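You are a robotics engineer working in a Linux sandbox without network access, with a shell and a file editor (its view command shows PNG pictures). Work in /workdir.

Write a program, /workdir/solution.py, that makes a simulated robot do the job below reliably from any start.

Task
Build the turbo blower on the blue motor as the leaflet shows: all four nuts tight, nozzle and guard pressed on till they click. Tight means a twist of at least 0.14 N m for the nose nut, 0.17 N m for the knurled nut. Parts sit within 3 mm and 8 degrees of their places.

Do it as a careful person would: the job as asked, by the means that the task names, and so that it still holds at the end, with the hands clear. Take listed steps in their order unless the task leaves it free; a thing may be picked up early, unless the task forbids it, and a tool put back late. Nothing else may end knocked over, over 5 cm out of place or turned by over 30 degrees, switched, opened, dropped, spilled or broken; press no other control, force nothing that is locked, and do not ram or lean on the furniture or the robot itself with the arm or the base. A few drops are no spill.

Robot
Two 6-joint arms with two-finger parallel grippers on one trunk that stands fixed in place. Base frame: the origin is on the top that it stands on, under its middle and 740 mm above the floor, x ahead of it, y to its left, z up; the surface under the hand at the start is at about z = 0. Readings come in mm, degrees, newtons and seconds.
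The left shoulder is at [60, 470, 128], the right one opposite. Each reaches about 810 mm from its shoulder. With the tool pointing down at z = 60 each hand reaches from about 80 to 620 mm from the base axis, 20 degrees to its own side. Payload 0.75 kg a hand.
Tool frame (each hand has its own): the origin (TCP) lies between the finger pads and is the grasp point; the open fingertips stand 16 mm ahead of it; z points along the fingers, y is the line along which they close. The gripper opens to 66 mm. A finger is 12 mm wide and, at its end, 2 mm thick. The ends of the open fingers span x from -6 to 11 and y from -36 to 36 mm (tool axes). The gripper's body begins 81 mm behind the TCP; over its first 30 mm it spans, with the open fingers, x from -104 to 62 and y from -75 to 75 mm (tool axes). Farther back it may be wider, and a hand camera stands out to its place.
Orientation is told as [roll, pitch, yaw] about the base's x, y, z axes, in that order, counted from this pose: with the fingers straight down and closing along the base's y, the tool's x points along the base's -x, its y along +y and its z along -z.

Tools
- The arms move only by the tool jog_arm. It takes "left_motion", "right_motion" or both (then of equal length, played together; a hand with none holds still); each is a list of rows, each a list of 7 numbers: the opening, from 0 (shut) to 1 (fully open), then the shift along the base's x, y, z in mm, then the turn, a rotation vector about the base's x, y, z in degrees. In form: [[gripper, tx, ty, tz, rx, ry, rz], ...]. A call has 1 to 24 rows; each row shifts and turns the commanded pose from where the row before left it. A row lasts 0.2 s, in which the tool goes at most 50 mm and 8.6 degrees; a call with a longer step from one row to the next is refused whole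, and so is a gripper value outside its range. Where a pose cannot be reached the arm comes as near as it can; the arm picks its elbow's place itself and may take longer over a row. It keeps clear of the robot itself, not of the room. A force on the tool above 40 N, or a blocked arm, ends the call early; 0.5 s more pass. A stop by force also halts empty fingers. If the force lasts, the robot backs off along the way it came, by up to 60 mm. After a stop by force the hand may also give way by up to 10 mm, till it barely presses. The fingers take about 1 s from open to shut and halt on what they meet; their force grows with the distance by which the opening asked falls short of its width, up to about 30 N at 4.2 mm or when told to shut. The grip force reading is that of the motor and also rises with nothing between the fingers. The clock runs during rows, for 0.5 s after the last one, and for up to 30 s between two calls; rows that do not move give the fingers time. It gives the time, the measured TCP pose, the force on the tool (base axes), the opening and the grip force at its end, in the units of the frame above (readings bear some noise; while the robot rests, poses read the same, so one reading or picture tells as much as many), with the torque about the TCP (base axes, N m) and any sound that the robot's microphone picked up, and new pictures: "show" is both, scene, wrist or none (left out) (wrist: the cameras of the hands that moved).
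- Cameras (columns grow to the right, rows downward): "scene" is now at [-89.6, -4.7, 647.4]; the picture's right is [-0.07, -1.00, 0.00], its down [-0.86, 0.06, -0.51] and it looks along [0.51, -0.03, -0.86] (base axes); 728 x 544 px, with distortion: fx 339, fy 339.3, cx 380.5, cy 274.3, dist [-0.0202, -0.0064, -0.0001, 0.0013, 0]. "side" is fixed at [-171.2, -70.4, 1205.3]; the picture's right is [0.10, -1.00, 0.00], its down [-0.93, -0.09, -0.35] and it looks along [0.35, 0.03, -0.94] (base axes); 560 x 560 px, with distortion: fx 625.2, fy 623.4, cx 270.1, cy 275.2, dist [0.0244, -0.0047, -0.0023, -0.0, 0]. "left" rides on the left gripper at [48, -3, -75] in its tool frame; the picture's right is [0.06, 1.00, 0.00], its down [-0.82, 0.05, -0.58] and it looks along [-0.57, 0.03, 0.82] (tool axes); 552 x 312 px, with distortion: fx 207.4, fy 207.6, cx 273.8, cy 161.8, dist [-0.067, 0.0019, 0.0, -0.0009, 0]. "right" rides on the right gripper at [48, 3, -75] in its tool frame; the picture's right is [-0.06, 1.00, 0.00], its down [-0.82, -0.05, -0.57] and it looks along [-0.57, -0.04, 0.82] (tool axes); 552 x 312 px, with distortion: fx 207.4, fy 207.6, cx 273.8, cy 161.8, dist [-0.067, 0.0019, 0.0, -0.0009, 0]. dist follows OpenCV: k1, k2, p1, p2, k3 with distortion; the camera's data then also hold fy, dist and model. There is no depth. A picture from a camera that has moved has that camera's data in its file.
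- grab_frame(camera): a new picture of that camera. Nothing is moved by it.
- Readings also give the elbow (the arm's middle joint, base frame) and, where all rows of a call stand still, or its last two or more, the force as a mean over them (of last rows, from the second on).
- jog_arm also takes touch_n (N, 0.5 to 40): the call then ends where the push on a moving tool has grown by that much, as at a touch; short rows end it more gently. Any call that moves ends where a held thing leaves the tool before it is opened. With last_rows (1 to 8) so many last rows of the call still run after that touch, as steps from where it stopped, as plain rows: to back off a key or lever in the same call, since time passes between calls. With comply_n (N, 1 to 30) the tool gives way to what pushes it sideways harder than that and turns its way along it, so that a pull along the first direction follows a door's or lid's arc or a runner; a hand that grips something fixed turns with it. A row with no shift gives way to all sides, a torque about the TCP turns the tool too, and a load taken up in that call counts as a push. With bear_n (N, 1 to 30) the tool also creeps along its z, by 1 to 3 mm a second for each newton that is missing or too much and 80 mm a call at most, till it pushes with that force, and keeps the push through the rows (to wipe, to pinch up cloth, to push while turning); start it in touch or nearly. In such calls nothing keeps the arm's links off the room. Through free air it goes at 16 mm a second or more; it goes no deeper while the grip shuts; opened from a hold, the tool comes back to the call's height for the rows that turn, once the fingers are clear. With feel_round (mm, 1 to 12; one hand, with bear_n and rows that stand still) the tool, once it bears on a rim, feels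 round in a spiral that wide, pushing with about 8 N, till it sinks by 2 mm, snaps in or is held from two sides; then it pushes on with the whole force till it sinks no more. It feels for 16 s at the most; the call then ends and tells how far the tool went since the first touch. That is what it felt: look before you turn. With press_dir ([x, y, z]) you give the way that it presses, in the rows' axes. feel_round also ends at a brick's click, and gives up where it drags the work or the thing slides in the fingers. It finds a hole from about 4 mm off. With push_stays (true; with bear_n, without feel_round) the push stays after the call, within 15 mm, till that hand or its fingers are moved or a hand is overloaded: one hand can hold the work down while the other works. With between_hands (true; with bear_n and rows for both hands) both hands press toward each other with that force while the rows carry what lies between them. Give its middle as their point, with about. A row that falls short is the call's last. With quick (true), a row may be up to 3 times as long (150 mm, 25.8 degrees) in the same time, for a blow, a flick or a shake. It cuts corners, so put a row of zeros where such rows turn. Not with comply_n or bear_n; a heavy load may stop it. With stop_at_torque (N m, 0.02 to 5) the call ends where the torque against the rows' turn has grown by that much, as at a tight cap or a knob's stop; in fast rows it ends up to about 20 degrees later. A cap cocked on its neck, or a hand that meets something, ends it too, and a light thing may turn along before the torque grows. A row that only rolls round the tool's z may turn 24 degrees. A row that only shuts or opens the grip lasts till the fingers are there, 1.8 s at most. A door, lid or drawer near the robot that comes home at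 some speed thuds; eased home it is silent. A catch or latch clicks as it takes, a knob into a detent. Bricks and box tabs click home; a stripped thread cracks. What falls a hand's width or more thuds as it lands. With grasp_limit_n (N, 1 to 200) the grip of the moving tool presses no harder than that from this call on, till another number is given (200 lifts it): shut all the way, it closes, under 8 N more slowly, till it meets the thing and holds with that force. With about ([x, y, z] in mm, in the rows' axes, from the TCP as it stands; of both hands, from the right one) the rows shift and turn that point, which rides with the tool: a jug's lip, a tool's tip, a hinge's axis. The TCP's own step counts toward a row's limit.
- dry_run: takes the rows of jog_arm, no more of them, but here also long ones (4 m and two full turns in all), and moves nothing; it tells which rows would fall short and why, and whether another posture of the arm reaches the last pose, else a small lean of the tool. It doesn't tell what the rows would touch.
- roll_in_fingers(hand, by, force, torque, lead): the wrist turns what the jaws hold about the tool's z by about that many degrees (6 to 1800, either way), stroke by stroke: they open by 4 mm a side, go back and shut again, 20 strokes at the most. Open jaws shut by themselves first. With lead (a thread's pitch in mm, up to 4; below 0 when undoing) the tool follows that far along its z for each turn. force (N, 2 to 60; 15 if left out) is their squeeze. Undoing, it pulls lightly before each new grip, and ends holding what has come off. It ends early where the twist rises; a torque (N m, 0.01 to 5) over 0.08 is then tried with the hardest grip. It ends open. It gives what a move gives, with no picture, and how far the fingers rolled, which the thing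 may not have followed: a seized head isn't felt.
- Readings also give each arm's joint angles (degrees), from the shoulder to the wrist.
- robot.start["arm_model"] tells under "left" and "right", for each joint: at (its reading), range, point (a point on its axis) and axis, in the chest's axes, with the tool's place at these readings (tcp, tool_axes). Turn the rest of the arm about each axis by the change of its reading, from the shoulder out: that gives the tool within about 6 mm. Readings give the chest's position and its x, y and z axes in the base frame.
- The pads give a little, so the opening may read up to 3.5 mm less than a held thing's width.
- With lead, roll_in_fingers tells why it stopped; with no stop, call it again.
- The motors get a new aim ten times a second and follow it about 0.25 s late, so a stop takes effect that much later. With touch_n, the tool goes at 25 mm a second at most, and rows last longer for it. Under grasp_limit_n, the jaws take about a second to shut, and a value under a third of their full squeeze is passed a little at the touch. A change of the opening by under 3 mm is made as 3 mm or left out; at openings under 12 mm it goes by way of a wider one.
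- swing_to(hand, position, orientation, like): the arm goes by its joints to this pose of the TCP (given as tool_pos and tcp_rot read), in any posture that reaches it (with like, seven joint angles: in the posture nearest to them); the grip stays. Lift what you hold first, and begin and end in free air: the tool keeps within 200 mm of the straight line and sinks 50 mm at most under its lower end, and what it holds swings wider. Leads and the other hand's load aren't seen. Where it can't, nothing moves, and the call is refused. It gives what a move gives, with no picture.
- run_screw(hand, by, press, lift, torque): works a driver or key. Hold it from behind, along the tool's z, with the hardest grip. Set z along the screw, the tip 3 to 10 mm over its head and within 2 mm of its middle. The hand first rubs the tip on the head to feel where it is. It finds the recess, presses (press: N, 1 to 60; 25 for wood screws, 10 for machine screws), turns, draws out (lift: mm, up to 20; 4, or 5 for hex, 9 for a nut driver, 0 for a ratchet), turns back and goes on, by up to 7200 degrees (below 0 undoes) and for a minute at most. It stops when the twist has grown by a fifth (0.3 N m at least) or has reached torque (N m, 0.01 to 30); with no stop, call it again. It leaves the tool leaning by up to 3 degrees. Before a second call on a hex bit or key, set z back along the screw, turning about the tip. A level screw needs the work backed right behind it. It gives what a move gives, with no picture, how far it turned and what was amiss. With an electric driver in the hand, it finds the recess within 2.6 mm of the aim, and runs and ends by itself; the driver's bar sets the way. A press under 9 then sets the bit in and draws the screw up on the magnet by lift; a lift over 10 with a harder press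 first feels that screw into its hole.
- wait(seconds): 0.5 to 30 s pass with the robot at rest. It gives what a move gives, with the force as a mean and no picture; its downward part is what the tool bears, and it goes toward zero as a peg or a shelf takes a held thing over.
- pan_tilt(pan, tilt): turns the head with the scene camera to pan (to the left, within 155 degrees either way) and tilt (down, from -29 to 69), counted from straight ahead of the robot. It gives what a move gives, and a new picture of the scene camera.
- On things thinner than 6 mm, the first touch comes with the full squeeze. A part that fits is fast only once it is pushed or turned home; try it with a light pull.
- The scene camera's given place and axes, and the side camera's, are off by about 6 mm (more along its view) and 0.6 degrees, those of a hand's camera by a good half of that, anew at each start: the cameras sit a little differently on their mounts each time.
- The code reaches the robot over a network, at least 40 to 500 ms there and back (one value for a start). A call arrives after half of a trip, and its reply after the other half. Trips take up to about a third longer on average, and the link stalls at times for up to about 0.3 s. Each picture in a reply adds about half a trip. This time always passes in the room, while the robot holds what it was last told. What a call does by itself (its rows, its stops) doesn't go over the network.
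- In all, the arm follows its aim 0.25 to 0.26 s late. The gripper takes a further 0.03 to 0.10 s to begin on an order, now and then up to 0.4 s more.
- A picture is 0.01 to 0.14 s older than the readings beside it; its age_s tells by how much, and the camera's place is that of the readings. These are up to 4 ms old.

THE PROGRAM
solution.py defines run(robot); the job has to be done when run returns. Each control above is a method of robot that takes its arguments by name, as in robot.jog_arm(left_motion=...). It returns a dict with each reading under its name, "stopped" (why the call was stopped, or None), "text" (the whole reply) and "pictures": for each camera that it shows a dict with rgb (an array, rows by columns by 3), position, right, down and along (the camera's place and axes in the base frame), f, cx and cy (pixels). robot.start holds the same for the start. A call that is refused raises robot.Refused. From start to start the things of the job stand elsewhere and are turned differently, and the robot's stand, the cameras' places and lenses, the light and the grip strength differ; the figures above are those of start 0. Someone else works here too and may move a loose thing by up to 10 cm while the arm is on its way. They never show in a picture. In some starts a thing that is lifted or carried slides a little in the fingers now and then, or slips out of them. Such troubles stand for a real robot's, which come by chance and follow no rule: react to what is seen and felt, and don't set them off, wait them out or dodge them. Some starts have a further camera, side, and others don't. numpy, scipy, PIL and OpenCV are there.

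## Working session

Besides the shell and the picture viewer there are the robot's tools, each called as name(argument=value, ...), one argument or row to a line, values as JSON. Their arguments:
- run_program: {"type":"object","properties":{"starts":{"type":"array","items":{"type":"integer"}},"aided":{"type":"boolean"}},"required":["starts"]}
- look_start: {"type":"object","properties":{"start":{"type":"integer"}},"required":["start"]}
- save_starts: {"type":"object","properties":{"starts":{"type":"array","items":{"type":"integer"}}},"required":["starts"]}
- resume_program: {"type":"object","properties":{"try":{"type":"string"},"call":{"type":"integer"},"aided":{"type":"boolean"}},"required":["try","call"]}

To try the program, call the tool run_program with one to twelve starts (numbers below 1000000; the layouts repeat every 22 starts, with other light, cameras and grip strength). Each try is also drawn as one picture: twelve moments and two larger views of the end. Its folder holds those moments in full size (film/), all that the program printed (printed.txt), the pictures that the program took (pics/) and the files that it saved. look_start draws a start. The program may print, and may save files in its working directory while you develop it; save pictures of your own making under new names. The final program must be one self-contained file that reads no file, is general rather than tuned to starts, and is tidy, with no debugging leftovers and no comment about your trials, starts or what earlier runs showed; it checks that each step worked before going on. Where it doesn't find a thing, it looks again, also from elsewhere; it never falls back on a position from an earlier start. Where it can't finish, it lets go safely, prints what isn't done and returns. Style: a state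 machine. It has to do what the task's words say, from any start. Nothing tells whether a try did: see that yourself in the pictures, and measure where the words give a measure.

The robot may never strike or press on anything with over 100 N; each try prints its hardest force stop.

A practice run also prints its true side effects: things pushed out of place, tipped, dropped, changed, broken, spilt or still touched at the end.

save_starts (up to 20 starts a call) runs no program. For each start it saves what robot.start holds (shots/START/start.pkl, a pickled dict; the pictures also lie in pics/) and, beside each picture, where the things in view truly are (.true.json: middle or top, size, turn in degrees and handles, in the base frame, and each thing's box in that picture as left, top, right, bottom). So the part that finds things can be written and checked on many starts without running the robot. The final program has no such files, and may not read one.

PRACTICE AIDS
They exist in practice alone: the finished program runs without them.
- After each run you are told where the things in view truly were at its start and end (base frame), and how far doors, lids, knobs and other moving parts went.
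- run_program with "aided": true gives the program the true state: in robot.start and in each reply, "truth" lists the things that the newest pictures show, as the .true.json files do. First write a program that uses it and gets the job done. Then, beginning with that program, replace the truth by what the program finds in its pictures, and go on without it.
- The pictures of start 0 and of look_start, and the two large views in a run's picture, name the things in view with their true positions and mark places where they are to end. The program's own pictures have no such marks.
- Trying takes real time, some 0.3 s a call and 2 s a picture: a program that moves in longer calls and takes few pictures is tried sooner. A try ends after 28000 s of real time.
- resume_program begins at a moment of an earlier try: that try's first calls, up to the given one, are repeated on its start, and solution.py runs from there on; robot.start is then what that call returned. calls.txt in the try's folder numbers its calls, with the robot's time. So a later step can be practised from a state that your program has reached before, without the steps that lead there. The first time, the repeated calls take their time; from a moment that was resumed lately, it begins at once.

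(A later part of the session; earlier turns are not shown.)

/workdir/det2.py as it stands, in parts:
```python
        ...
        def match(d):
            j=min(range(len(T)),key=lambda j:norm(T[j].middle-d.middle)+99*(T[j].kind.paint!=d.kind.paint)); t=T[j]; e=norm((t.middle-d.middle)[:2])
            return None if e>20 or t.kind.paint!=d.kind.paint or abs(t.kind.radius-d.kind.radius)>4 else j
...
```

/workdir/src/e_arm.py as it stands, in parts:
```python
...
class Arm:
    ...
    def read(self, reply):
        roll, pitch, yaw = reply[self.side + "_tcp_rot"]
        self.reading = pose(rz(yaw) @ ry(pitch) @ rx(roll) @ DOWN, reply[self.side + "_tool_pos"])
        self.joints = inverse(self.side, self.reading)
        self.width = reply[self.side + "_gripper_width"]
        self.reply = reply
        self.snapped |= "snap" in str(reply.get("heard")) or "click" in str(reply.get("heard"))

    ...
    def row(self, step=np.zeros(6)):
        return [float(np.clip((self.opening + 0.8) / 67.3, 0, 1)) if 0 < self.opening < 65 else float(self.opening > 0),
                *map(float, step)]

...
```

```bash
cd /workdir && cat src/h_plan.py src/f_room.py src/k_look.py
```

```text
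# ---------------------------------------------------------------- the leaflet's steps, and how to hold each part

def tipped(back, height, tilt, yaw=0.0, aside=0.0):
    """A vane's pose in its slot's frame: its thin end drawn back from the slot's, at this height and tipped down."""
    return shift(back - 15, aside, height) @ pose(rz(yaw) @ ry(-tilt)) @ shift(15)


class Step:
    """One part to fit. seats: its poses on the motor, of which any free one will do. It first meets the motor
    `entry` mm above its seat, and the fingers can bring it down to `lowest` mm above it."""

    def __init__(self, kind, seats, entry, lowest=0.0, twist_needed=0.0, clicks=False):
        self.kind, self.seats, self.entry, self.lowest = kind, seats, entry, lowest
        self.twist_needed, self.clicks = twist_needed, clicks
        self.lead_in = tipped(11, entry + 5, 8) if kind is VANE else shift(z=entry + 5)


def on_shaft(kind, height, **options):
    return Step(kind, [shift(z=height)], SHAFT_TOP - height, **options)


NUT_SEAT, NOZZLE_SEAT, GUARD_SEAT = CASING_SEAT + np.array([LUG_TOP, INLET_TOP - 9, INLET_TOP + 19])
STEPS = ([on_shaft(BEARING, -34.5, lowest=6), on_shaft(COLLAR, -12.5)]
         + [Step(VANE, [slot @ shift(z=-SLOT_DEPTH) for slot in SLOTS], SLOT_DEPTH)] * 7
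         + [on_shaft(IMPELLER, SHAFT_STEP), on_shaft(SLEEVE, 48), on_shaft(NOSE_NUT, 62.8, twist_needed=0.14),
            on_shaft(CASING, CASING_SEAT)]
         + [Step(KNURLED_NUT, [stud @ shift(z=NUT_SEAT) for stud in STUDS], STUD_TOP - NUT_SEAT, twist_needed=0.17)] * 3
         + [Step(NOZZLE, [shift(z=NOZZLE_SEAT)], 9, clicks=True), Step(GUARD, [shift(z=GUARD_SEAT)], 7, clicks=True)])
BACK_OFF = 55.0
TURNS = np.array([pose(rz(angle)) for angle in range(0, 360, 15)])


class Grips:
    """The ways to hold a kind of part, as the tool's poses in its frame. The tool comes from one of its sides,
    slanting about the line along which the fingers close, and in a tight place also rolled."""

    def __init__(self, kind):
        nut = kind in (NOSE_NUT, KNURLED_NUT)
        sides = [a + b for a in range(0, 360, 90) for b in (-20, 0, 20)] if kind is VANE else range(0, 360, 15)
        steepest = 140 if len(kind.rests) > 1 else 50
        slants = sorted([*range(-steepest, steepest + 1, 10), -5, 5])
        rolls = (-24, -12, 0, 12, 24) if kind.width < 40 else (0,)
        self.side, self.slant, self.roll = np.reshape(np.meshgrid(sides, slants, rolls), (3, -1))
        askew = np.abs(wrap(4 * self.side) / 4) * (kind is VANE)
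        self.lengthwise = (kind is VANE) & (np.abs(np.sin(np.radians(self.side))) > 0.7)
        self.widths = np.where(self.lengthwise, 30, kind.width + askew / 5)
        self.plain = (self.roll == 0) & (askew == 0)
        self.fitting = self.plain & ~self.lengthwise & (np.abs(self.slant) <= (10 if nut or kind in (NOZZLE, GUARD) else 40))
        self.risk = (self.roll / 12) ** 2 + askew / 10 * (1 + 3 * self.lengthwise) + self.lengthwise
        wide = kind.points[norm(kind.points[:, :2]) > self.widths.max() / 2 + 3]
        shelf = SLOT_DEPTH + 3.5 if kind is VANE else wide[:, 2].max() + 3.5 if len(wide) else -9
        dip = 5 * np.abs(np.sin(np.radians(self.slant))) + kind.width / 2 * np.abs(np.sin(np.radians(self.roll)))
        self.tools = np.tile(np.eye(4), (len(self.side), 1, 1))
        self.tools[:, :3, :3] = about(2, self.side) @ about(1, self.slant) @ about(0, self.roll) @ DOWN
        self.tools[:, 0, 3] = 5 * (kind is VANE) * ~self.lengthwise  # by its thick end, which is the last to go into a slot
        self.tools[:, 2, 3] = np.maximum(kind.tips + 2, shelf + dip)
        self.risk[self.tools[:, 2, 3] > kind.height - 2] = np.inf
        self.tools = self.tools @ shift(0 if nut else -3, 0, -14)


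GRIPS = {kind: Grips(kind) for kind in KINDS}


def opening_for(width):
    return min(width + 12, FULL_OPENING)


def tilt_of(tools):
    return np.degrees(np.arccos(np.clip(-tools[..., 2, 2], -1, 1)))


def remoteness(tools, other):
    """How far poses are from another, a degree counting as a millimetre."""
    cosine = ((tools[..., :3, :3] * other[:3, :3]).sum((-1, -2)) - 1) / 2
    return norm(tools[..., :3, 3] - other[:3, 3]) + np.degrees(np.arccos(np.clip(cosine, -1, 1)))


def tightness(gap):
    return np.where(gap > 0.8, 4 * np.clip(1 - gap / 9, 0, 1) ** 2, np.inf)


def kept_above(tools, width, level):
    """The same poses, raised as far as needed to keep the fingertips' corners just over a level."""
    corners = block((-1.6, 8.5), (-width / 2 - 1, width / 2 + 1), (16,))
    tools = tools.copy()
    tools[..., 2, 3] += np.maximum(level + 0.2 - placed(tools, corners)[..., 2].min(-1), 0)
    return tools


def reach_costs(arm, solids, tools, opening, outside=None):
    """How awkward it is to work in each of these poses and to come straight from a pose outside; infinite if impossible."""
    outside = tools @ shift(z=-BACK_OFF) if outside is None else outside
    costs = np.where(tilt_of(tools) < 62, (tilt_of(tools) / 35) ** 2, np.inf)
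    away = lambda share: (tools + share * (outside - tools))[np.isfinite(costs)]
    for share, weight in ((0, 1), (1, 0.5)):
        if np.isfinite(costs).any():
            costs[np.isfinite(costs)] += weight * arm.strain(away(share))
    gap = np.min([gaps(solids, away(share), hand_balls(opening)) for share in (0, 0.15, 0.35, 0.6, 1)], 0)
    costs[np.isfinite(costs)] += tightness(gap)
    return costs


def stances(kind, frame):
    """The poses that describe a part as it lies: a reversible one may count either end as its top."""
    other = frame @ pose(rx(180), kind.height * UP)
    return [stance for stance in (frame, other)[:1 + kind.reversible] if stance[2, 2] > -0.7]


def squared(kind, hold):
    """The pose in the fingers of a part that has turned till it lies flat against their pads."""
    across = hold[1, :3]
    flat = unit(across * (1, 1, 0)) if kind is not VANE else np.sign(across) * (np.abs(across) == np.abs(across).max())
    axis = hold[:3, :3] @ unit(np.cross(flat, across))
    return shift(*FINGERTIPS) @ pose(turn(axis * angle_between(flat, across))) @ shift(*-FINGERTIPS) @ hold


class Choice:
    """An arm, its tool's pose and the part's pose that goes with it."""

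    def __init__(self, cost=np.inf, arm=None, tool=None, part=None, width=0.0, seat=None):
        self.cost, self.arm, self.tool, self.part, self.width, self.seat = cost, arm, tool, part, width, seat

    def __lt__(self, other):
        return self.cost < other.cost


class Planner:
    """Chooses how to take a loose part, and where to put it: into a seat, or onto the bench to be taken anew."""

    def __init__(self, arms, room, step, seats, thing):
        self.arms, self.step, self.kind, self.thing = arms, step, step.kind, thing
        self.solids = room.solids(without=thing)
        self.seats = [(seat, room.motor @ seat) for seat in seats]
        self.grips = grips = GRIPS[self.kind]
        self.fitting = {arm: np.full(len(grips.tools), np.inf) for arm in arms}
        for arm, fitting in self.fitting.items():
            fitting[grips.fitting] = np.min([self.seat_costs(arm, frame, grips.tools[grips.fitting])
                                             for _, frame in self.seats], 0)
            for slant in set(grips.slant) if self.kind.round else ():
                fitting[grips.fitting & (grips.slant == slant)] = fitting[grips.slant == slant].min()
        self.detour = min(fitting.min() for fitting in self.fitting.values()) + 2 + 2 * thing.moves

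    def seat_costs(self, arm, parts, tools):
        """parts: poses of the seated part; tools: poses of the tool in the part's frame."""
        lift = max(self.step.lowest, 9 - self.kind.tips - self.step.seats[0][2, 3])
        return 2 * reach_costs(arm, self.solids, shift(z=lift) @ parts @ tools, self.kind.width + 3,
                               shift(z=7) @ parts @ self.step.lead_in @ tools)

    def grip(self, frame, level, plain):
        grips, choices = self.grips, [Choice()]
        standing = (tilt_of(grips.tools) / 35) ** 2 + tightness(gaps([], grips.tools, hand_balls(30)))
        standing = np.where(tilt_of(grips.tools) < 62, standing, 9).clip(0, 9)
        for arm, stance, width in itertools.product(self.arms, stances(self.kind, frame), set(grips.widths)):
            tools = stance @ grips.tools
            even = np.abs(tools[:, 2, 1]) < np.sin(np.radians(np.abs(grips.roll) + 9))
            these = np.flatnonzero((grips.widths == width) & even & (grips.plain if plain else ~grips.plain))
            tools = kept_above(tools[these], width, level)
            costs = (reach_costs(arm, self.solids, tools, opening_for(width))
                     + (grips.risk + np.minimum(self.fitting[arm], self.detour + standing))[these])
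            if self.kind is VANE and stance[2, 2] < 0.7:
                costs += (tilt_of(tools) / 22) ** 2  # slanted fingertips get little of its thin end
            tools, costs = tools[np.isfinite(costs)], costs[np.isfinite(costs)]
            if len(costs):
                costs += self.drawbacks(arm, tools, carry(stance, self.kind.middle))
                choices.append(Choice(costs.min(), arm, tools[costs.argmin()], stance, width))
        return min(choices)

    def drawbacks(self, arm, tools, middle):
        """For each grip: that the part is out of sight on the way in, that the hand is elsewhere, that it has failed."""
        outside = tools @ shift(z=-BACK_OFF)
        unseen = sight_gaps(self.solids, middle, (outside @ arm.mount)[:, :3, 3]) < min(self.kind.radius / 2, 6)
        elsewhere = np.minimum(remoteness(outside, arm.aimed) / 60, 0.7)
        failed = sum(remoteness(tools, tool) < 25 for tool in self.thing.failed_grips)
        return 2.5 * unseen + elsewhere + 1.5 * failed

    def take(self):
        choice = self.grip(self.thing.pose, self.thing.level, True)
        return choice if choice.cost < self.detour + 1 else min(choice, self.grip(self.thing.pose, self.thing.level, False))

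    def into_seat(self, arm, hold):
        choices = [Choice()]
        slant = tilt_of(inv(hold))
        lengthwise = self.kind is VANE and abs(hold[1, 0]) > 0.5
        if slant < (14 if self.step.twist_needed or self.step.clicks else 46) and not lengthwise:
            for seat, frame in self.seats:
                parts = frame @ (TURNS if self.kind.round else TURNS[:1])
                costs = self.seat_costs(arm, parts, inv(hold))
                choices.append(Choice(costs.min(), arm, parts[costs.argmin()] @ inv(hold), parts[costs.argmin()], seat=seat))
        return min(choices)

    def free_spots(self, arm):
        """Places on the bench with room for the part and the fingers, well apart, the most handy first."""
        spots = grid_of(450, 15) + (300, 0, 0)
        spots = spots[(spots[:, 0] > 60) & (spots[:, 0] < 460)]
        room = distances(self.solids, spots[:, None] + np.outer((5, 40, 75), UP)).min((1, 2)) - self.kind.radius
        spots, room = spots[room > 12], room[room > 12]
        far = {other: norm(spots[:, :2] - SHOULDERS[other.side][:2]) for other in self.arms}
        stretch = {other: np.clip((d - 430) / 110, 0, None) ** 2 + np.clip((280 - d) / 60, 0, None) ** 2
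                   for other, d in far.items()}
        worry = (stretch[arm] + np.min([stretch[other] + min(self.fitting[other].min(), 20) for other in self.arms], 0)
                 + 4 * np.clip(1 - room / 80, 0, 1) ** 2 + norm(spots - arm.tool[:3, 3]) / 600)
        chosen = []
        for spot in spots[np.argsort(worry)]:
            if all(norm(spot - other) > 45 for other in chosen):
                chosen.append(spot)
                yield spot

    def onto_bench(self, arm, hold, width):
        choices = [Choice()]
        for number, spot in enumerate(self.free_spots(arm)):
            for rest in self.kind.rests:
                parts = shift(*spot) @ TURNS @ self.kind.resting(rest)
                if self.kind.round and rest is not UPRIGHT:
                    parts = parts @ pose(rz(bearing_of(-hold[1, :2]) + 90))
                    parts = np.concatenate([parts, parts @ pose(rz(180))])
                tools = parts @ inv(hold)
                costs = reach_costs(arm, self.solids, tools, opening_for(width))
                for i in np.argsort(costs)[:1 if self.kind.round and rest is UPRIGHT else 6]:
                    if np.isfinite(costs[i]):
                        choices.append(Choice(costs[i] + self.grip(parts[i], 0, True).cost, arm, tools[i], parts[i]))
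                if np.isfinite(min(choices).cost):
                    break
            if number >= (2 if np.isfinite(min(choices).cost) else 12):
                break
        return min(choices)

    def put(self, arm, hold, width, trusted):
        choice = self.into_seat(arm, hold) if trusted else Choice()
        if choice.cost > self.detour + 0.5:
            aside = self.onto_bench(arm, hold, width)
            aside.cost += 2 + 2 * self.thing.moves
            choice = min(choice, aside)
        return choice
# ---------------------------------------------------------------- the room and the ways through it

def solid(points):
    """The upright cylinder or box round these points: x, y, the way of a side, half sides, radius, bottom, top."""
    flat = points[:, :2].astype(np.float32)
    middle, sides, angle = cv2.minAreaRect(flat)
    centre, radius = cv2.minEnclosingCircle(flat)
    heights = points[:, 2].min(), points[:, 2].max()
    if np.pi * radius ** 2 < sides[0] * sides[1]:
        return [*centre, 1, 0, 0, 0, radius, *heights]
    return [*middle, *spokes(angle)[:2], sides[0] / 2, sides[1] / 2, 0, *heights]


def distances(solids, points):
    """From each point to each solid; negative inside."""
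    x, y, cos, sin, half_x, half_y, radius, bottom, top = solids.T.astype(np.float32)
    points = points.astype(np.float32)[..., None]
    dx, dy = points[..., 0, :] - x, points[..., 1, :] - y
    a, b = np.abs(dx * cos + dy * sin) - half_x, np.abs(dy * cos - dx * sin) - half_y
    flat = np.hypot(np.maximum(a, 0), np.maximum(b, 0)) + np.minimum(np.maximum(a, b), 0) - radius
    rise = np.maximum(bottom - points[..., 2, :], points[..., 2, :] - top)
    return np.hypot(np.maximum(flat, 0), np.maximum(rise, 0)) + np.minimum(np.maximum(flat, rise), 0)


def hand_balls(opening):
    """Balls (x, y, z, radius) that fill the hand, in the tool's frame."""
    finger = [((0, 3.5, 7), 1.2, 14.5, 1.6), ((-2, 3, 8), 3.3, 8, 2.7), ((-3.5, 7), 5.8, 0, 4.4), ((-6, 7), 8.5, -10, 6.3),
              ((-11, 7), 12, -22, 8.5), ((-16, 9), 15.5, -36, 10), ((-19, 0, 17), 17, -50, 11.5), ((-12, 8), 17, -64, 12)]
    balls = [(x, side * (opening / 2 + y), z, radius) for xs, y, z, radius in finger for x in xs for side in (-1, 1)]
    balls += [(x, y, -87, 17) for x in (-13, 13) for y in (-62, -41, -20, 0, 20, 41, 62)]
    balls += [(48, 0, -79, 12), (33, 0, -82, 6), (-88, -10, -110, 25), (-88, 10, -110, 25), (-50, 0, -118, 14),
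              (0, 0, -120, 35), (0, 0, -160, 38), (0, 0, -200, 38)]
    return np.array(balls, float)


def load_balls(kind, hold):
    """Points all over a held part, as balls without a radius."""
    points = np.concatenate([np.concatenate([hull, hull[::2] - (hull[::2] - hull.mean(0)) * (0.55, 0.55, 0)])
                             for hull in kind.hulls])
    return np.c_[carry(hold, points), np.zeros(len(points))]


def placed(frames, balls):
    return np.einsum("...ij,nj->...ni", frames[..., :3, :3], balls[:, :3]) + frames[..., None, :3, 3]


def gaps(solids, frames, balls):
    """For each pose of these balls, the least room that they have; the fingers' ends may come close to the bench."""
    centres = placed(frames, balls)
    gap = (centres[..., 2] - balls[:, 3] + 7 * (balls[:, 3] < 5)).min(-1)
    if centres.size and len(solids):
        low, high = centres.reshape(-1, 3).min(0), centres.reshape(-1, 3).max(0)
        near = solids[distances(solids, (low + high) / 2) < norm(high - low) / 2 + 50]
        if len(near):
            gap = np.minimum(gap, (distances(near, centres).min(-1) - balls[:, 3]).min(-1))
    return gap


TRUNK_HULLS = [drum(34, z, z + 100) - (0.2 * z + 10, 0, 0) for z in range(0, 700, 100)]
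ROBOT_HULLS = [drum(56, 0, 30), *TRUNK_HULLS[:2]] + [
    hull + (*shoulder[:2], 0) for shoulder in SHOULDERS.values()
    for hull in (drum(110, 0, 22), drum(68, 0, 170), block((-200, 0), (-62, 62), (0, 80)))]
MOTOR_HULLS = [drum(PLATE_RADIUS + 0.5, -13, 0), drum(64, -PLATE_HEIGHT, -13),
               block((-86, 86), (-86, 86), (-PLATE_HEIGHT, 12 - PLATE_HEIGHT))]
SPIKE_HULLS = [drum(4, 0, SHAFT_TOP)] + [carry(stud, drum(4.5, 0, STUD_TOP)) for stud in STUDS]


RACK_HULL = block((-23, 23), (-126, 126), (0, 10))
LEAFLET_HULL = np.concatenate([block((x,), (-214, 214), (z,)) for x, z in ((0, 0), (134, 270), (196, 0))])
LEAFLET_STAIRS = [block((134 * low / 270, 196), (-214, 214), (0, low + 30)) for low in range(0, 270, 30)]


class Room:
    """What is known to stand on the bench."""

    def __init__(self):
        self.motor = self.rack = self.leaflet = None
        self.loose, self.built = [], []

    def screens(self):
        """What hides the bench and has no loose part in front of it."""
        return ([carry(self.motor, MOTOR_HULLS[0]), carry(self.leaflet, LEAFLET_HULL)]
                + [hull for thing in self.built for hull in thing.hulls])

    def fixtures(self):
        return ROBOT_HULLS + [carry(self.motor, hull) for hull in MOTOR_HULLS + SPIKE_HULLS] + [carry(self.rack, RACK_HULL)]

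    def solids(self, without=None):
        hulls = self.fixtures() + TRUNK_HULLS[2:] + [carry(self.leaflet, hull) for hull in LEAFLET_STAIRS]
        hulls += self.all_hulls(without)
        if without and without.level:
            hulls[len(ROBOT_HULLS)] -= 7 * UP  # the fingers' ends may come close to the plate for a part that lies on it
        return np.array([solid(hull) for hull in hulls])

    def all_hulls(self, without=None):
        return [hull for thing in self.loose + self.built if thing is not without for hull in thing.hulls]


def sight_gaps(solids, points, eyes):
    """How widely the lines of sight from points to eyes pass the solids."""
    ways = eyes - points
    lengths = np.minimum(np.array([12, 26, 42, 60, 80, 105, 135]), norm(ways)[..., None])
    return distances(solids, points[..., None, :] + unit(ways)[..., None, :] * lengths[..., None]).min((-1, -2))


class Blocked(Exception):
    """There is no way to do what was planned."""


def raised(arm, joints, level, aside=(0, 0)):
    """The same posture with the tool at this level or above, drawn in if the arm would be stretched."""
    tool = arm.tool_at(joints)
    if tool[2, 3] >= level and not any(aside):
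        return joints
    tool = shift(*aside, max(level - tool[2, 3], 0)) @ tool
    wrist = tool[:3, 3] - HAND * tool[:3, 2] - SHOULDERS[arm.side]
    excess = norm(wrist[:2]) - np.sqrt(max(595 ** 2 - wrist[2] ** 2, 1))
    return np.clip(arm.solve(shift(*-max(excess, 0) * unit(wrist[:2])) @ tool), JOINT_LOW, JOINT_HIGH)


def spaced(arm, corners, pace):
    """Joint angles along straight lines through the corners, one set to a row, starting and ending gently."""
    fine = np.concatenate([np.linspace(a, b, 24) for a, b in zip(corners, corners[1:])])
    tools = arm.tool_at(fine)
    turns = np.degrees(Rotation.from_matrix(tools[1:, :3, :3] @ np.swapaxes(tools[:-1, :3, :3], 1, 2)).magnitude())
    steps = np.maximum(norm(np.diff(tools[:, :3, 3], axis=0)), np.maximum(5.4 * turns, 4 * np.abs(np.diff(fine, axis=0)).max(1)))
    way = np.r_[0, np.cumsum(steps + 1e-6)]
    marks = [0.0]
    while marks[-1] < way[-1]:
        marks.append(marks[-1] + min(pace, 14 + 0.8 * marks[-1], 8 + 0.4 * (way[-1] - marks[-1])))
    return np.stack([np.interp(np.array(marks) * way[-1] / marks[-1], way, angles) for angles in fine.T], 1)


def ways(arm, start, goal):
    """The corners of ways between two postures: up, across and down at rising levels, and then roundabout ones."""
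    for level in (0, 70, 110, 150, 190, 230, 270, 320):
        yield [start, raised(arm, start, level), raised(arm, goal, level), goal]
    random = np.random.default_rng(0)
    for spread in np.linspace(25, 90, 50):
        level, aside = random.uniform(160, 320), random.normal(0, spread, (2, 2)) * random.choice((0, 1, 1), (2, 1))
        yield [start, raised(arm, start, level, aside[0]), raised(arm, goal, level, aside[1]), goal]


def route(arm, solids, goal, balls, margin, pace):
    """The first way to these joint angles that keeps the margin, or near its ends as much of it as there is."""
    best, most = None, -np.inf
    for number, corners in enumerate(ways(arm, arm.goal - arm.trim, goal)):
        elbow, wrist, tools = chain(arm.side, spaced(arm, corners, 12) + arm.offsets)
        forearm = elbow + (wrist - elbow) * np.linspace(0.1, 0.9, 5)[:, None, None]
        gap = np.minimum(gaps(solids, tools, balls), distances(solids, forearm).min((0, 2)) - 36)
        from_ends = [norm(tools[:, :3, 3] - tools[end, :3, 3]) for end in (0, -1)]
        needed = np.minimum(margin, np.minimum(gap[0] + 0.1 * from_ends[0], gap[-1] + 0.1 * from_ends[1]) - 3)
        spare = (gap - needed).min()
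        if spare > most and (spare >= 0 or gap.min() > min(gap[0], gap[-1], 6) - 2):
            best, most = corners, spare
        if most >= (0 if number < 7 else -5):
            break
    if best is None:
        raise Blocked("no clear way for the %s arm" % arm.side)
    return spaced(arm, best, pace)[1:]
# ---------------------------------------------------------------- a close look at one part

def sharpen(view, kind, frame, doubt, covered=None):
    """Fit a part that rests on a level, within so many mm of a guess."""
    turning = not kind.round or frame[2, 2] < 0.9
    middle = shift(*carry(frame, kind.middle))
    starts = []
    for yaw in (-12, -6, 0, 6, 12) if turning else (0,):
        turned = middle @ pose(rz(yaw)) @ inv(middle) @ frame
        edges = kind.shape.edges(carry(inv(turned), view.pose[:3, 3]))
        frames = shifted(turned, grid_of(doubt, 1.0))
        scores = edge_scores(view, edges[::len(edges.points) // 70 + 1], frames, covered)
        starts.append((scores.max(), frames[scores.argmax()]))
    start = max(starts, key=lambda entry: entry[0])[1]
    spread = spread_about(shift(*carry(start, kind.middle)), start, (2, 2, 0.8, 0.3, 0.3, 6 if turning else 0.01))
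    return fit_shape(view, kind.shape, start, spread, (4, 3, 2, 1.5, 1.5), covered)


def examine(view, paint, thing, covered):
    """Of all that a thing may be, and all the ways it may lie, the kind and the fit that a close picture bears out best."""
    pixel, reach = view.pixels(thing.middle), int(doubt_of(thing) * view.scale(thing.middle))
    score, frame = best_cover(view, paint, thing.kind, thing.pose, reach)
    guesses = [(score * (1 if thing.kind is VANE else 1.08), thing.kind, frame)]
    for kind in (BEARING, KNURLED_NUT) if thing.kind.paint is Paint.BRASS else (thing.kind,):
        for rest in kind.rests:
            score, frame = covers(view, paint, kind, rest, pixel, reach, thing.level)[0]
            guesses.append((score, kind, frame))
            if kind is VANE:
                middle = shift(*carry(frame, kind.middle))
                score, frame = best_cover(view, paint, kind, middle @ pose(rz(180)) @ inv(middle) @ frame, 6)
                guesses.append((score, kind, frame))
    most = max(score for score, _, _ in guesses)
    fits = [(score / most if most > 9 else 0, kind, sharpen(view, kind, frame, 3, covered)) for score, kind, frame in guesses]
    return max(fits, key=lambda entry: entry[0] + entry[2].share)[1:]


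def fit_displaced(view, shape, guess, axes, tight, loose, covered):
    """Fit a part that should be within the tight deviations (along and about these axes) but may be within the loose."""
    spread = spread_about(axes, guess, tight)
    near = fit_shape(view, shape, guess, spread, (5, 4, 3, 2, 1.5, 1.5), covered)
    spread = spread_about(axes, guess, loose)
    steps = np.random.default_rng(0).uniform(-1.6, 1.6, (1500, 6)) * loose
    frames = np.tile(np.eye(4), (len(steps), 1, 1))
    frames[:, :3, :3], frames[:, :3, 3] = Rotation.from_rotvec(steps[:, 3:], degrees=True).as_matrix(), steps[:, :3]
    frames = axes @ frames @ inv(axes) @ guess
    edges = shape.edges(carry(inv(guess), view.pose[:3, 3]))
    scores = edge_scores(view, edges[::len(edges.points) // 70 + 1], frames, covered)
    far = max((fit_shape(view, shape, guess, spread, (5, 4, 3, 2, 1.5, 1.5), covered, start)
               for start in (near.pose, *frames[np.argsort(-scores)[:2]])), key=lambda fit: fit.share)
    best = far if near.share < 0.45 and far.share > near.share + 0.2 else near
    best.both = near, far
    return best


def in_hand(view, kind, hold):
    """Fit a part that the fingers hold; they hide nothing of what lies between them."""
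    guess = view.tool @ hold
    between = view.cover([carry(guess, kind.hulls[0])], 3, onto=0 * view.covered)
    return fit_displaced(view, kind.shape, guess, view.tool @ shift(3, 0, 14), np.array([1, 0.5, 0.5, 0.7, 0.7, 2]),
                         np.array([3, 0.6, 3.5, 1.2, 8, 3]), view.covered & ~between)


def on_motor(view, kind, seat):
    """Fit a part that was left in its seat."""
    loose = (3, 1.5, 3, 4, 6, 5) if kind is VANE else (0.7, 0.7, 5, 1, 1, 1)
    shape = SEATED_VANE_SHAPE if kind is VANE else kind.shape
    return fit_displaced(view, shape, seat, seat, np.array([0.6, 0.6, 0.5, 0.6, 0.6, 1]), np.array(loose), view.covered)
```

```bash
cd /workdir && cat tr.py vs.py devlog.py devtail.py devtruth.py u.py ck.py ed.py | head -220
```

```text
import sys,re
from u import rundir
# tr.py run [states whose calls are shown] [from] [to]
show=sys.argv[2].split(',') if len(sys.argv)>2 else []; lo=int(sys.argv[3]) if len(sys.argv)>3 else 0; hi=int(sys.argv[4]) if len(sys.argv)>4 else 1e9
st='';n=0
for l in open(rundir(sys.argv[1])+'/trace.txt'):
    l=l.rstrip()
    m=re.match(r'\s*#(\d+)',l)
    if m: n=int(m.group(1))
    if l.startswith('#'): st=l.split()[1]
    if not lo<=n<=hi: continue
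    if l.startswith('#') and not(st in show or 'all' in show or st in('APPROACH','SEARCH','RECOVER')): continue
    if l.startswith('     #') and not(st in show or 'all' in show): continue
    print(re.sub(r' +',' ',l).replace('[ ','[').replace(' ]',']'))
import sys,re,glob
import numpy as np
# vane insertion table
for d in sorted(glob.glob('runs/%03d_start*'%int(sys.argv[1]))):
    L=open(d+'/trace.txt').read().split('\n')
    for i,l in enumerate(L):
        if re.match(r'#\d+ INSERT diffuser',l):
            j=i+1
            while not L[j].startswith(('#','!!')): j+=1
            rel=[np.array(re.search(r'rel \[([^\]]*)\]',x).group(1).split(),float) for x in L[i+1:j] if 'rel [' in x]
            prev=L[i-1]; tr=re.search(r'tilt (\d+)',prev); fail=L[j].startswith('!!')
            if len(sys.argv)>2 and not fail: continue
            k=j
            while k<len(L) and not re.search('on_motor|in_hand',L[k]): k+=1
            nx=L[k] if k<len(L) else ''
            print(d[-2:],l.split()[0],L[i+1].split()[1],'tilt',tr and tr.group(1),'FAIL' if fail else 'ok  ',' | '.join('%.1f %.1f %.1f'%tuple(r[:3]) for r in rel[-7:]),'->',re.sub(' +',' ',nx[nx.find('z['):]) if 'TRUE' in nx else '')
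import pickle as _pk, os as _os, time as _tm, glob as _gl
class Logged:
    def __init__(s,robot):
        s._r=robot; s.Refused=robot.Refused; s._f=open('log.pkl','wb'); s._seen=set(); s.n=0
        s.truth=[]; s.start=robot.start; s._put('start',{},robot.start,0)
    def _put(s,name,kw,r,dt):
        new=sorted(set(_gl.glob('pics/*.png'))-s._seen); s._seen|=set(new)
        if r.get('pictures'): s.truth=r.get('truth',[])
        d=dict(r); P={}
        for c,p in (r.get('pictures') or {}).items():
            f=[x for x in new if x.endswith('_'+c+'.png')]
            P[c]={k:v for k,v in p.items() if k!='rgb'}; P[c]['file']=f[-1] if f else None; p['file']=P[c]['file']
        d['pictures']=P
        _pk.dump(dict(n=s.n,name=name,kw=kw,r=d,dt=dt),s._f); s._f.flush()
    def note(s,tag,**kw):
        _pk.dump(dict(n=s.n,name='note',tag=tag,kw=kw),s._f); s._f.flush()
    def __getattr__(s,name):
        def call(**kw):
            t=_tm.time(); r=getattr(s._r,name)(**kw); s.n+=1; s._put(name,kw,r,_tm.time()-t); return r
        return call
import pickle, traceback, io, os, time
np.set_printoptions(precision=1,suppress=True,linewidth=200)
_G=globals()
def _named():
    d={}
    for k,v in list(_G.items()):
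        if isinstance(v,type) and v.__module__==_G.get('__name__') or isinstance(v,Kind): d[id(v)]=('g',k)
    for i,s in enumerate(STEPS):
        d.setdefault(id(s),('s',i))
        for j,x in enumerate(s.seats): d.setdefault(id(x),('seat',(i,j)))
    for s in State: d[id(s)]=('e',s.name)
    return d
class _P(pickle.Pickler):
    def persistent_id(s,o):
        if o is s.robot: return ('r',0)
        if isinstance(o,np.ndarray) and o.ndim==3 and o.size>1e5: return ('none',0)
        return s.names.get(id(o))
class _U(pickle.Unpickler):
    def persistent_load(s,p):
        return {'g':lambda:_G[p[1]],'s':lambda:STEPS[p[1]],'seat':lambda:STEPS[p[1][0]].seats[p[1][1]],'e':lambda:State[p[1]],'r':lambda:s.robot,'none':lambda:None}[p[0]]()
def dump_state(b,f):
    import gzip
    with gzip.open(f,'wb',1) as h: p=_P(h); p.robot=b.robot; p.names=_named(); p.dump({k:v for k,v in b.__dict__.items() if not callable(v) or k=='robot'})
def load_state(b,f):
    import gzip
    with gzip.open(f,'rb') as h: u=_U(h); u.robot=b.robot; b.__dict__.update(u.load())
LOG=None
_view_init=View.__init__
def _vi(s,p): _view_init(s,p); s.pic={k:v for k,v in p.items() if k!='rgb'}
View.__init__=_vi
def _true(kind,at,gate=60):
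    T=[x for x in LOG.truth if TRUE_NAMES.get(x['name']) is kind and norm(np.array(x['centre'][:2])-at[:2])<gate]
    if not T: return ''
    x=min(T,key=lambda x:norm(np.array(x['centre'])-at)); return 'TRUE c%s z%s yaw %.0f tilt %.0f'%(np.array(x['centre']),np.array(x['foot_top_z']),x['yaw'],x['tilt'])
_depth=[0]
def _logged_fit(name):
    f=_G[name]
    def g(view,*a,**k):
        _depth[0]+=1
        try: r=f(view,*a,**k)
        finally: _depth[0]-=1
        if _depth[0] or not LOG: return r
        if name=='examine': kind,fit=r; ref=a[1].pose
        else: kind,fit=a[0],r; ref=view.tool@a[1] if name=='in_hand' else a[1]
        LOG.note('fit',fn=name,kind=kind.name,pic=view.pic,cam=view.pose,tool=getattr(view,'tool',None),pose=fit.pose,share=fit.share,count=fit.count,ref=ref,covered=np.packbits(view.covered),truth=LOG.truth,both=[(x.pose,x.share) for x in getattr(fit,'both',())])
        both=getattr(fit,'both',None); mid=carry(fit.pose,kind.middle)
        print('   %s %s share %.2f n %d seen %.2f'%(name,kind.name,fit.share,fit.count,fit.seen),untwist(inv(ref)@fit.pose),'near %.2f far %.2f %s'%(both[0].share,both[1].share,untwist(inv(ref)@both[1].pose)) if both else '','at',mid,_true(kind,mid))
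        return r
    _G[name]=g
for _n in ('sharpen','in_hand','examine','on_motor'): _logged_fit(_n)
_stock=take_stock
def take_stock(room,view,level=0.0):
    before=list(room.loose); r=_stock(room,view,level); sh=lambda t:'%s%s%s'%(t.kind.name.split()[-1],'' if t.upright else '~',t.middle[:2].round().astype(int))
    d=['+'+sh(t) for t in room.loose if t not in before]+['-'+sh(t) for t in before if t not in room.loose]
    if d: print('   stock',view.pic.get('file'),*d)
    return r
_send=Arm.send
def _s(arm,rows,look=False,**o):
    try: return _send(arm,rows,look,**o)
    finally:
        b=BUILDER; extra=''
        if b.hold is not None and b.arm is arm and b.choice is not None and b.state.name not in('GRASP',): extra='rel %s'%untwist(inv(b.choice.part)@arm.tool@b.hold)
        elif b.state.name=='GRASP': extra='rel %s'%untwist(inv(b.choice.tool)@arm.tool)
        elif b.state.name in('TIGHTEN','PRESS'): extra='tips %s tw %.2f rolled %.0f'%(carry(inv(b.choice.part)@arm.tool,(1,0,14)),arm.twist,arm.rolled)
        else: extra='at %s'%arm.tool[:3,3].round()
        r=arm.reply
        print('     #%d %s rows %d w %.1f gf %.0f F %s %s %s %s'%(LOG.n,arm.side[0],len(rows),arm.width,r[arm.side+'_grip_force'],np.round(r[arm.side+'_contact_force']),extra,o or '',(r['stopped'] or '').replace('; the commanded pose is now the measured one','')[:150]),r.get('heard') or '',r.get('the %s tool went since the first touch'%arm.side,''))
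Arm.send=_s
def run(robot):
    global LOG,BUILDER
    import sys
    out=sys.stdout; sys.stdout=open('trace.txt','w',buffering=1)
    LOG=robot=Logged(robot); b=BUILDER=Dev.__new__(Dev); troubles=[]
    if CFG.get('ckpt'):
        b.robot=robot; load_state(b,CFG['ckpt']); robot.n=CFG['call']
        for a in b.arms: a.read(robot.start)
    else: b.__init__(robot)
    try:
        while b.state is not State.DONE:
            dump_state(b,'ck_%04d_%s.pkl'%(robot.n,b.state.name))
            print('#%d %s %s left %d cpu %.0f'%(robot.n,b.state.name,b.step.kind.name if b.steps else '',len(b.steps),time.process_time()))
            if b.stop(): break
            n=b.setbacks; b.state=b.one() if hasattr(b,'one') else b.advance()
            if b.setbacks>n: print('!!',b.trouble); troubles.append('#%d %s'%(robot.n,b.trouble[:40]))
    except Exception:
        traceback.print_exc(file=sys.stdout); traceback.print_exc(limit=-2,file=out)
    sys.stdout=out; print('end',b.state.name,'left',len(b.steps),'built',len(b.room.built),'calls',robot.n,troubles[:5],len(troubles))
TRUE_NAMES={'foil bearing':BEARING,'thrust collar':COLLAR,'small impeller':IMPELLER,'spacer sleeve':SLEEVE,'diffuser vane':VANE,'scroll casing':CASING,'nose nut':NOSE_NUT,'knurled nut':KNURLED_NUT,'inlet nozzle':NOZZLE,'inlet guard':GUARD}
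def true_thing(t):
    k=TRUE_NAMES[t['name']]; x,y,z=t['centre']; yaw=t['yaw']
    if k is CASING: x,y=t['handles'][0][:2]; yaw+=90
    if t['tilt']>45 and t['tilt']<135: R=rz(yaw)@k.rests[-1]
    else: R=rz(yaw)
    T=k.resting(R,x,y); T[2,3]+=t['foot_top_z'][0] if t['foot_top_z'][0]>3 or t['foot_top_z'][0]<-3 else 0
    return Thing(k,T,3)
import pickle, json, numpy as np, cv2, glob, os
from PIL import Image
def load(s): return pickle.load(open(f'/workdir/shots/{s}/start.pkl','rb'))
def truth(s):
    T={}
    for f in glob.glob(f'/workdir/shots/{s}/pics/*.true.json'):
        for t in json.load(open(f))['things']:
            T[(t['name'],tuple(t['centre']))]=t
    return list(T.values())
def save(name,im): Image.fromarray(np.ascontiguousarray(im).astype(np.uint8)).save('/workdir/v/'+name+'.png')
def up(im,k): return cv2.resize(im,None,fx=k,fy=k,interpolation=cv2.INTER_CUBIC)
def grid(ims,n):
    h=max(i.shape[0] for i in ims); w=max(i.shape[1] for i in ims)
    r=(len(ims)+n-1)//n
    G=np.zeros((h*r,w*n,3),np.uint8)
    for k,i in enumerate(ims):
        G[k//n*h:k//n*h+i.shape[0],k%n*w:k%n*w+i.shape[1]]=i
    return G
def cam_K(p): return np.array([[p['f'],0,p['cx']],[0,p['fy'],p['cy']],[0,0,1.]])
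def cam_R(p): return np.array([p['right'],p['down'],p['along']],float).T
def pproj(p,X):
    X=np.atleast_2d(np.array(X,float)); Y=(X-np.array(p['position']))@cam_R(p)
    return cv2.projectPoints(Y,np.zeros(3),np.zeros(3),cam_K(p),np.array(p['dist'],float))[0][:,0]
def pback(p,uv,z=0):
    n=cv2.undistortPoints(np.array(uv,float).reshape(-1,1,2),cam_K(p),np.array(p['dist'],float))[:,0]
    d=np.c_[n,np.ones(len(n))]@cam_R(p).T; o=np.array(p['position'])
    return o+d*((z-o[2])/d[:,2])[:,None]
def topview(p,z,x0,x1,y0,y1,res):
    xs=np.arange(x1,x0,-res); ys=np.arange(y1,y0,-res)
    X,Y=np.meshgrid(xs,ys,indexing='ij')
    uv=pproj(p,np.c_[X.ravel(),Y.ravel(),np.full(X.size,z)]).reshape(*X.shape,2).astype(np.float32)
    return cv2.remap(p['rgb'],uv[...,0],uv[...,1],cv2.INTER_CUBIC)
def loadpic(f):
    p=json.load(open(f+'.json')); p['rgb']=np.array(Image.open(f+'.png').convert('RGB')); return p
def rundir(n):
    if isinstance(n,str) and '_' in n:
        a,b=n.split('_'); return sorted(glob.glob(f'/workdir/runs/{int(a):03d}_start{b}')+glob.glob(f'/workdir/runs/{int(a):03d}_start{b}_*'))[0]
    return sorted(glob.glob(f'/workdir/runs/{int(n):03d}_*'))[0]
def getlog(n):
    d=rundir(n); L=[]
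    with open(d+'/log.pkl','rb') as f:
        while True:
            try: L.append(pickle.load(f))
            except Exception: break
    for e in L:
        if 'r' in e:
            for p in e['r']['pictures'].values():
                if p['file']: p['file']=d+'/'+p['file']
    return L
def rgb(p):
    if 'rgb' not in p: p['rgb']=np.array(Image.open(p['file']).convert('RGB'))
    return p['rgb']
from dv import *
import dv,pickle,gzip,glob,os
np.set_printoptions(precision=1,suppress=True,linewidth=200)
class _U(pickle.Unpickler):
    def persistent_load(s,p):
        G=vars(dv); return {'g':lambda:G[p[1]],'s':lambda:STEPS[p[1]],'seat':lambda:STEPS[p[1][0]].seats[p[1][1]],'e':lambda:State[p[1]],'r':lambda:None,'none':lambda:None}[p[0]]()
def load(run,call,state='*'):
    f=sorted(glob.glob(rundir(run)+'/ck_%04d_%s.pkl'%(call,state)),key=os.path.getmtime)[0]
    b=Builder.__new__(Builder); b.__dict__.update(_U(gzip.open(f,'rb')).load()); return b
def sub(f,a,b):
    f='/workdir/'+f; s=open(f).read(); assert s.count(a)==1,(f,s.count(a),a); open(f,'w').write(s.replace(a,b))
def between(f,a,b,new):
    f='/workdir/'+f; s=open(f).read(); i=s.index(a); j=s.index(b,i+1) if b else len(s); open(f,'w').write(s[:i]+new+s[j:])
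```

```bash
cd /workdir && cat > vs.py <<'E'
import sys,re,glob
import numpy as np
# vane slot table: per attempt, rel pose after settle and after each stretch
tot=0;ok=0;first=0;nv=0
for d in sorted(glob.glob('runs/%03d_start*'%int(sys.argv[1]))):
    L=open(d+'/trace.txt').read().split('\n'); row=[]
    for i,l in enumerate(L):
        if re.match(r'#\d+ SLOT',l):
            j=i+1
            while not L[j].startswith(('#','!!')): j+=1
            nh=sum('in_hand' in x for x in L[i+1:j]); fail=L[j].startswith('!!')
            row.append('%s:%s'%(l.split()[0],'F' if fail else nh)); tot+=2 if fail else nh+1; ok+=not fail
    print(d.split('_')[-1],*row)
print(ok,tot)
E
python vs.py 28; python tr.py 28_1 GRASP,RECOVER 176 197 | cut -c1-230
```

```text
start0 #44:0 #66:0 #85:0 #109:0 #134:0 #167:0 #189:0
start1 #44:0 #66:0 #88:0 #111:0 #133:0 #166:0
start10 #42:0 #62:0 #83:0 #115:1 #159:0 #202:0 #244:0
start11 #43:0 #64:0 #85:0 #108:0 #126:0 #148:0 #187:0
start17 #46:1 #78:0 #99:0 #122:F #150:0 #171:0 #213:0 #260:0
start2 #45:0 #67:0 #87:1 #115:0 #137:0 #160:0 #181:0
start4 #42:0 #69:0 #94:0 #117:F #141:0 #166:0 #202:0 #230:0
start5 #46:0 #71:0 #92:0 #113:0 #136:0
start6 #43:0 #66:0 #86:1 #130:0 #171:0 #212:0 #249:F #272:F #308:F #328:F #363:0
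start7 #47:0 #71:0 #94:0 #116:0 #139:0 #181:0 #224:0
start8 #44:0 #66:0 #88:1 #121:0 #142:0 #165:0 #192:0
start9 #46:0 #67:0 #90:0 #114:0 #135:0 #179:0
80 97
 on_motor diffuser vane share 0.78 n 49 seen 1.00 [-0.6 0. -0.5 -0.2 0. 1.2] near 0.78 far 0.81 [-0.4 -0.3 -1.6 -1. 0.5 1.4] at [361.4 -81. 87.3] TRUE c[360. -83. 88.] z[76. 100.] yaw 23 tilt 0
 stock pics/210_scene.png -sleeve~[246 238]
#177 APPROACH diffuser vane left 1 cpu 52
 examine diffuser vane share 0.82 n 70 seen 1.00 [-1. -1.8 0.3 0.6 6.7 -0.1] at [429. 7.3 1.2] TRUE c[428. 5. 3.] z[-3. 10.] yaw 80 tilt 90
#178 APPROACH diffuser vane left 1 cpu 54
 examine diffuser vane share 0.80 n 68 seen 1.00 [0.4 -0.1 0.2 -0.1 -2.1 0.] at [429.1 6.6 1.2] TRUE c[428. 5. 3.] z[-3. 10.] yaw 80 tilt 90
#181 GRASP diffuser vane left 1 cpu 55
 #182 l rows 6 w 41.8 gf 0 F [6. -4. 6.] rel [0.4 -1.1 -18.2 0.2 -0.1 0.4]
 sharpen diffuser vane share 0.74 n 63 seen 1.00 [-0.5 -0.6 -1. -0.1 -1. 0.1] at [428. 6.1 0.5] TRUE c[428. 5. 3.] z[-3. 10.] yaw 80 tilt 90
 #183 l rows 2 w 41.8 gf 0 F [12. -11. 5.] rel [0.9 -2. -15. 0.1 -0.1 0.1]
 #184 l rows 4 w 41.8 gf 0 F [6. -4. 6.] rel [-1.8 2.4 -4.2 0. 0.2 0.3]
 #185 l rows 8 w 0.0 gf 26 F [10. -8. 10.] rel [-0.5 0.6 -2. -0.2 0.1 -0.3] {'bear_n': 2, 'press_dir': [0, 0, -1]}
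!! the fingers have not closed on the diffuser vane
#185 RECOVER diffuser vane left 1 cpu 55
 #187 l rows 3 w 20.0 gf 0 F [13. -12. 3.] at [433. 9. 26.]
 #188 l rows 8 w 20.0 gf 0 F [-5. 5. -8.] at [441. 23. 57.]
#189 APPROACH diffuser vane left 1 cpu 56
 examine diffuser vane share 0.69 n 43 seen 1.00 [-0.7 -0.1 0.5 0.2 1.9 -0.] at [427.9 -6.9 1.] TRUE c[427. -8. 3.] z[-3. 10.] yaw 81 tilt 90
#191 APPROACH diffuser vane left 1 cpu 57
 examine diffuser vane share 0.85 n 53 seen 1.00 [0.7 -1.3 0.4 -0. -0.1 -0.] at [428.3 -4.4 -0.3] TRUE c[427. -8. 3.] z[-3. 10.] yaw 81 tilt 90
#193 GRASP diffuser vane left 1 cpu 59
 #194 r rows 6 w 42.0 gf 0 F [-14. -12. 2.] rel [0.2 -1.3 -15.5 0.4 0. -0.2]
 sharpen diffuser vane share 0.84 n 52 seen 1.00 [-0.9 0.3 -0.4 0.2 2.1 0.] at [427.7 -4.8 -0.1] TRUE c[427. -8. 3.] z[-3. 10.] yaw 81 tilt 90
 #195 r rows 4 w 42.0 gf 0 F [-15. -14. 2.] rel [0.8 -0. -2.6 0.2 -0. -0.1]
 #196 r rows 8 w 0.0 gf 26 F [2. -0. 7.] rel [-2.8 0.8 3.8 -0.3 -0.4 -0.1] {'bear_n': 2, 'press_dir': [0, 0, -1]}
!! the fingers have not closed on the diffuser vane
#196 RECOVER diffuser vane left 1 cpu 59
```

```bash
cd /workdir && cat exp_lie.py; cat pics.py; for r in 26 27; do for d in runs/0${r}_*; do echo $d; grep -v "^#" $d/trace.txt | grep -i -E "TRY|res|ok|fail" | head -20; done; done
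```

```text
class Dev(Builder):
    def stop(s): return False
    def one(s):
        thing=s.thing; G=GRIPS[VANE]; arm=s.arms[0]; s.arm=arm
        trials=[(sl,over,sq) for over,sq in ((4,10),(8,10),(4,200),(8,200),(4,5),(1,10)) for sl in (30,40,50)]
        s.inspect(s.go(arm,s.planner(thing).take().tool@shift(z=-BACK_OFF),42,look=True))
        for sl,over,sq in trials:
            best=None
            for st in stances(VANE,thing.pose):
                T=st@G.tools[G.lengthwise&G.plain]; T=kept_above(T,30,0); c=arm.strain(T)+abs(tilt_of(T)-max(sl,6))/3
                if best is None or c.min()<best[0]: best=(c.min(),T[c.argmin()])
            T=best[1]
            ok=s.inspect(s.go(arm,T@shift(z=-45),40,look=True)); before=thing.middle
            best=None
            for st in stances(VANE,thing.pose):
                U=kept_above(st@G.tools[G.lengthwise&G.plain],30,0); c=remoteness(U,T)
                if best is None or c.min()<best[0]: best=(c.min(),U[c.argmin()])
            T=best[1]
            arm.slide(shift(z=14)@T,8); arm.settle(shift(z=14)@T,FINGERTIPS,1.5,3); arm.slide(shift(z=-over)@T,4)
            z0=(arm.tool-T)[:3,3]
            arm.grip(0,sq); w=arm.width; z1=(arm.tool-T)[:3,3]
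            
            w2=arm.width
            w3=0
            try:
                if w2>20: arm.slide(shift(z=20)@T,4); arm.slide(shift(z=20)@T@twist([0,0,0,0,0,15]),4); w3=arm.width; arm.slide(T,4)
            except Halted: pass
            print('RES tilt %.0f over %d sq %d'%(tilt_of(T),over,sq),ok,z0,z1,'w',w,w2,w3)
            arm.grip(40,200); arm.slide(T@shift(z=-45),8); s.inspect(arm.look())
        return State.DONE
from dv import *
import sys
# pics.py run n1,n2,.. [scale] [x0,y0,x1,y1]
ns=[int(x) for x in sys.argv[2].split(',')]; k=float(sys.argv[3]) if len(sys.argv)>3 else 1.5; b=[int(x) for x in sys.argv[4].split(',')] if len(sys.argv)>4 else [0,0,9999,9999]
ims=[]
for e in getlog(sys.argv[1]):
    if 'r' in e and e['n'] in ns:
        for p in e['r']['pictures'].values():
            if p['file']: im=up(rgb(p)[b[1]:b[3],b[0]:b[2]],k); cv2.putText(im,str(e['n']),(0,14),0,.5,(255,255,255)); ims.append(im)
save('a',grid(ims,max(1,min(len(ims),int(1700//ims[0].shape[1])))))
runs/026_start5
RES tilt 6 over 4 sq 200 True [-1.6 -0.7  0.3] [ 1.3  3.3 -0.2] w 28.9 28.9 28.9
RES tilt 30 over 4 sq 200 True [ 1.8 -0.1  0.8] [3.6 1.9 0.6] w 28.9 28.9 28.9
    return self.send(rows + [self.row()] * rest, **options)
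    try: return _send(arm,rows,look,**o)
runs/027_start5
RES tilt 30 over 4 sq 10 True [ 0.6 -1.1  0.8] [3.  2.4 0.3] w 29.6 29.6 29.3
RES tilt 40 over 4 sq 10 True [ 1.2 -0.3  0.9] [3.3 2.4 0.5] w 29.3 29.3 29.3
RES tilt 51 over 4 sq 10 True [1.1 1.5 7.2] [1.1 1.6 6.9] w 0.0 0.0 0
RES tilt 30 over 8 sq 10 True [ 1.9 -0.2  0.7] [4.4 3.2 0.3] w 29.3 29.3 0
RES tilt 40 over 8 sq 10 True [1.2 1.  0.7] [4.2 3.7 0. ] w 29.3 29.3 29.3
    return self.send(rows + [self.row()] * rest, **options)
    try: return _send(arm,rows,look,**o)
```

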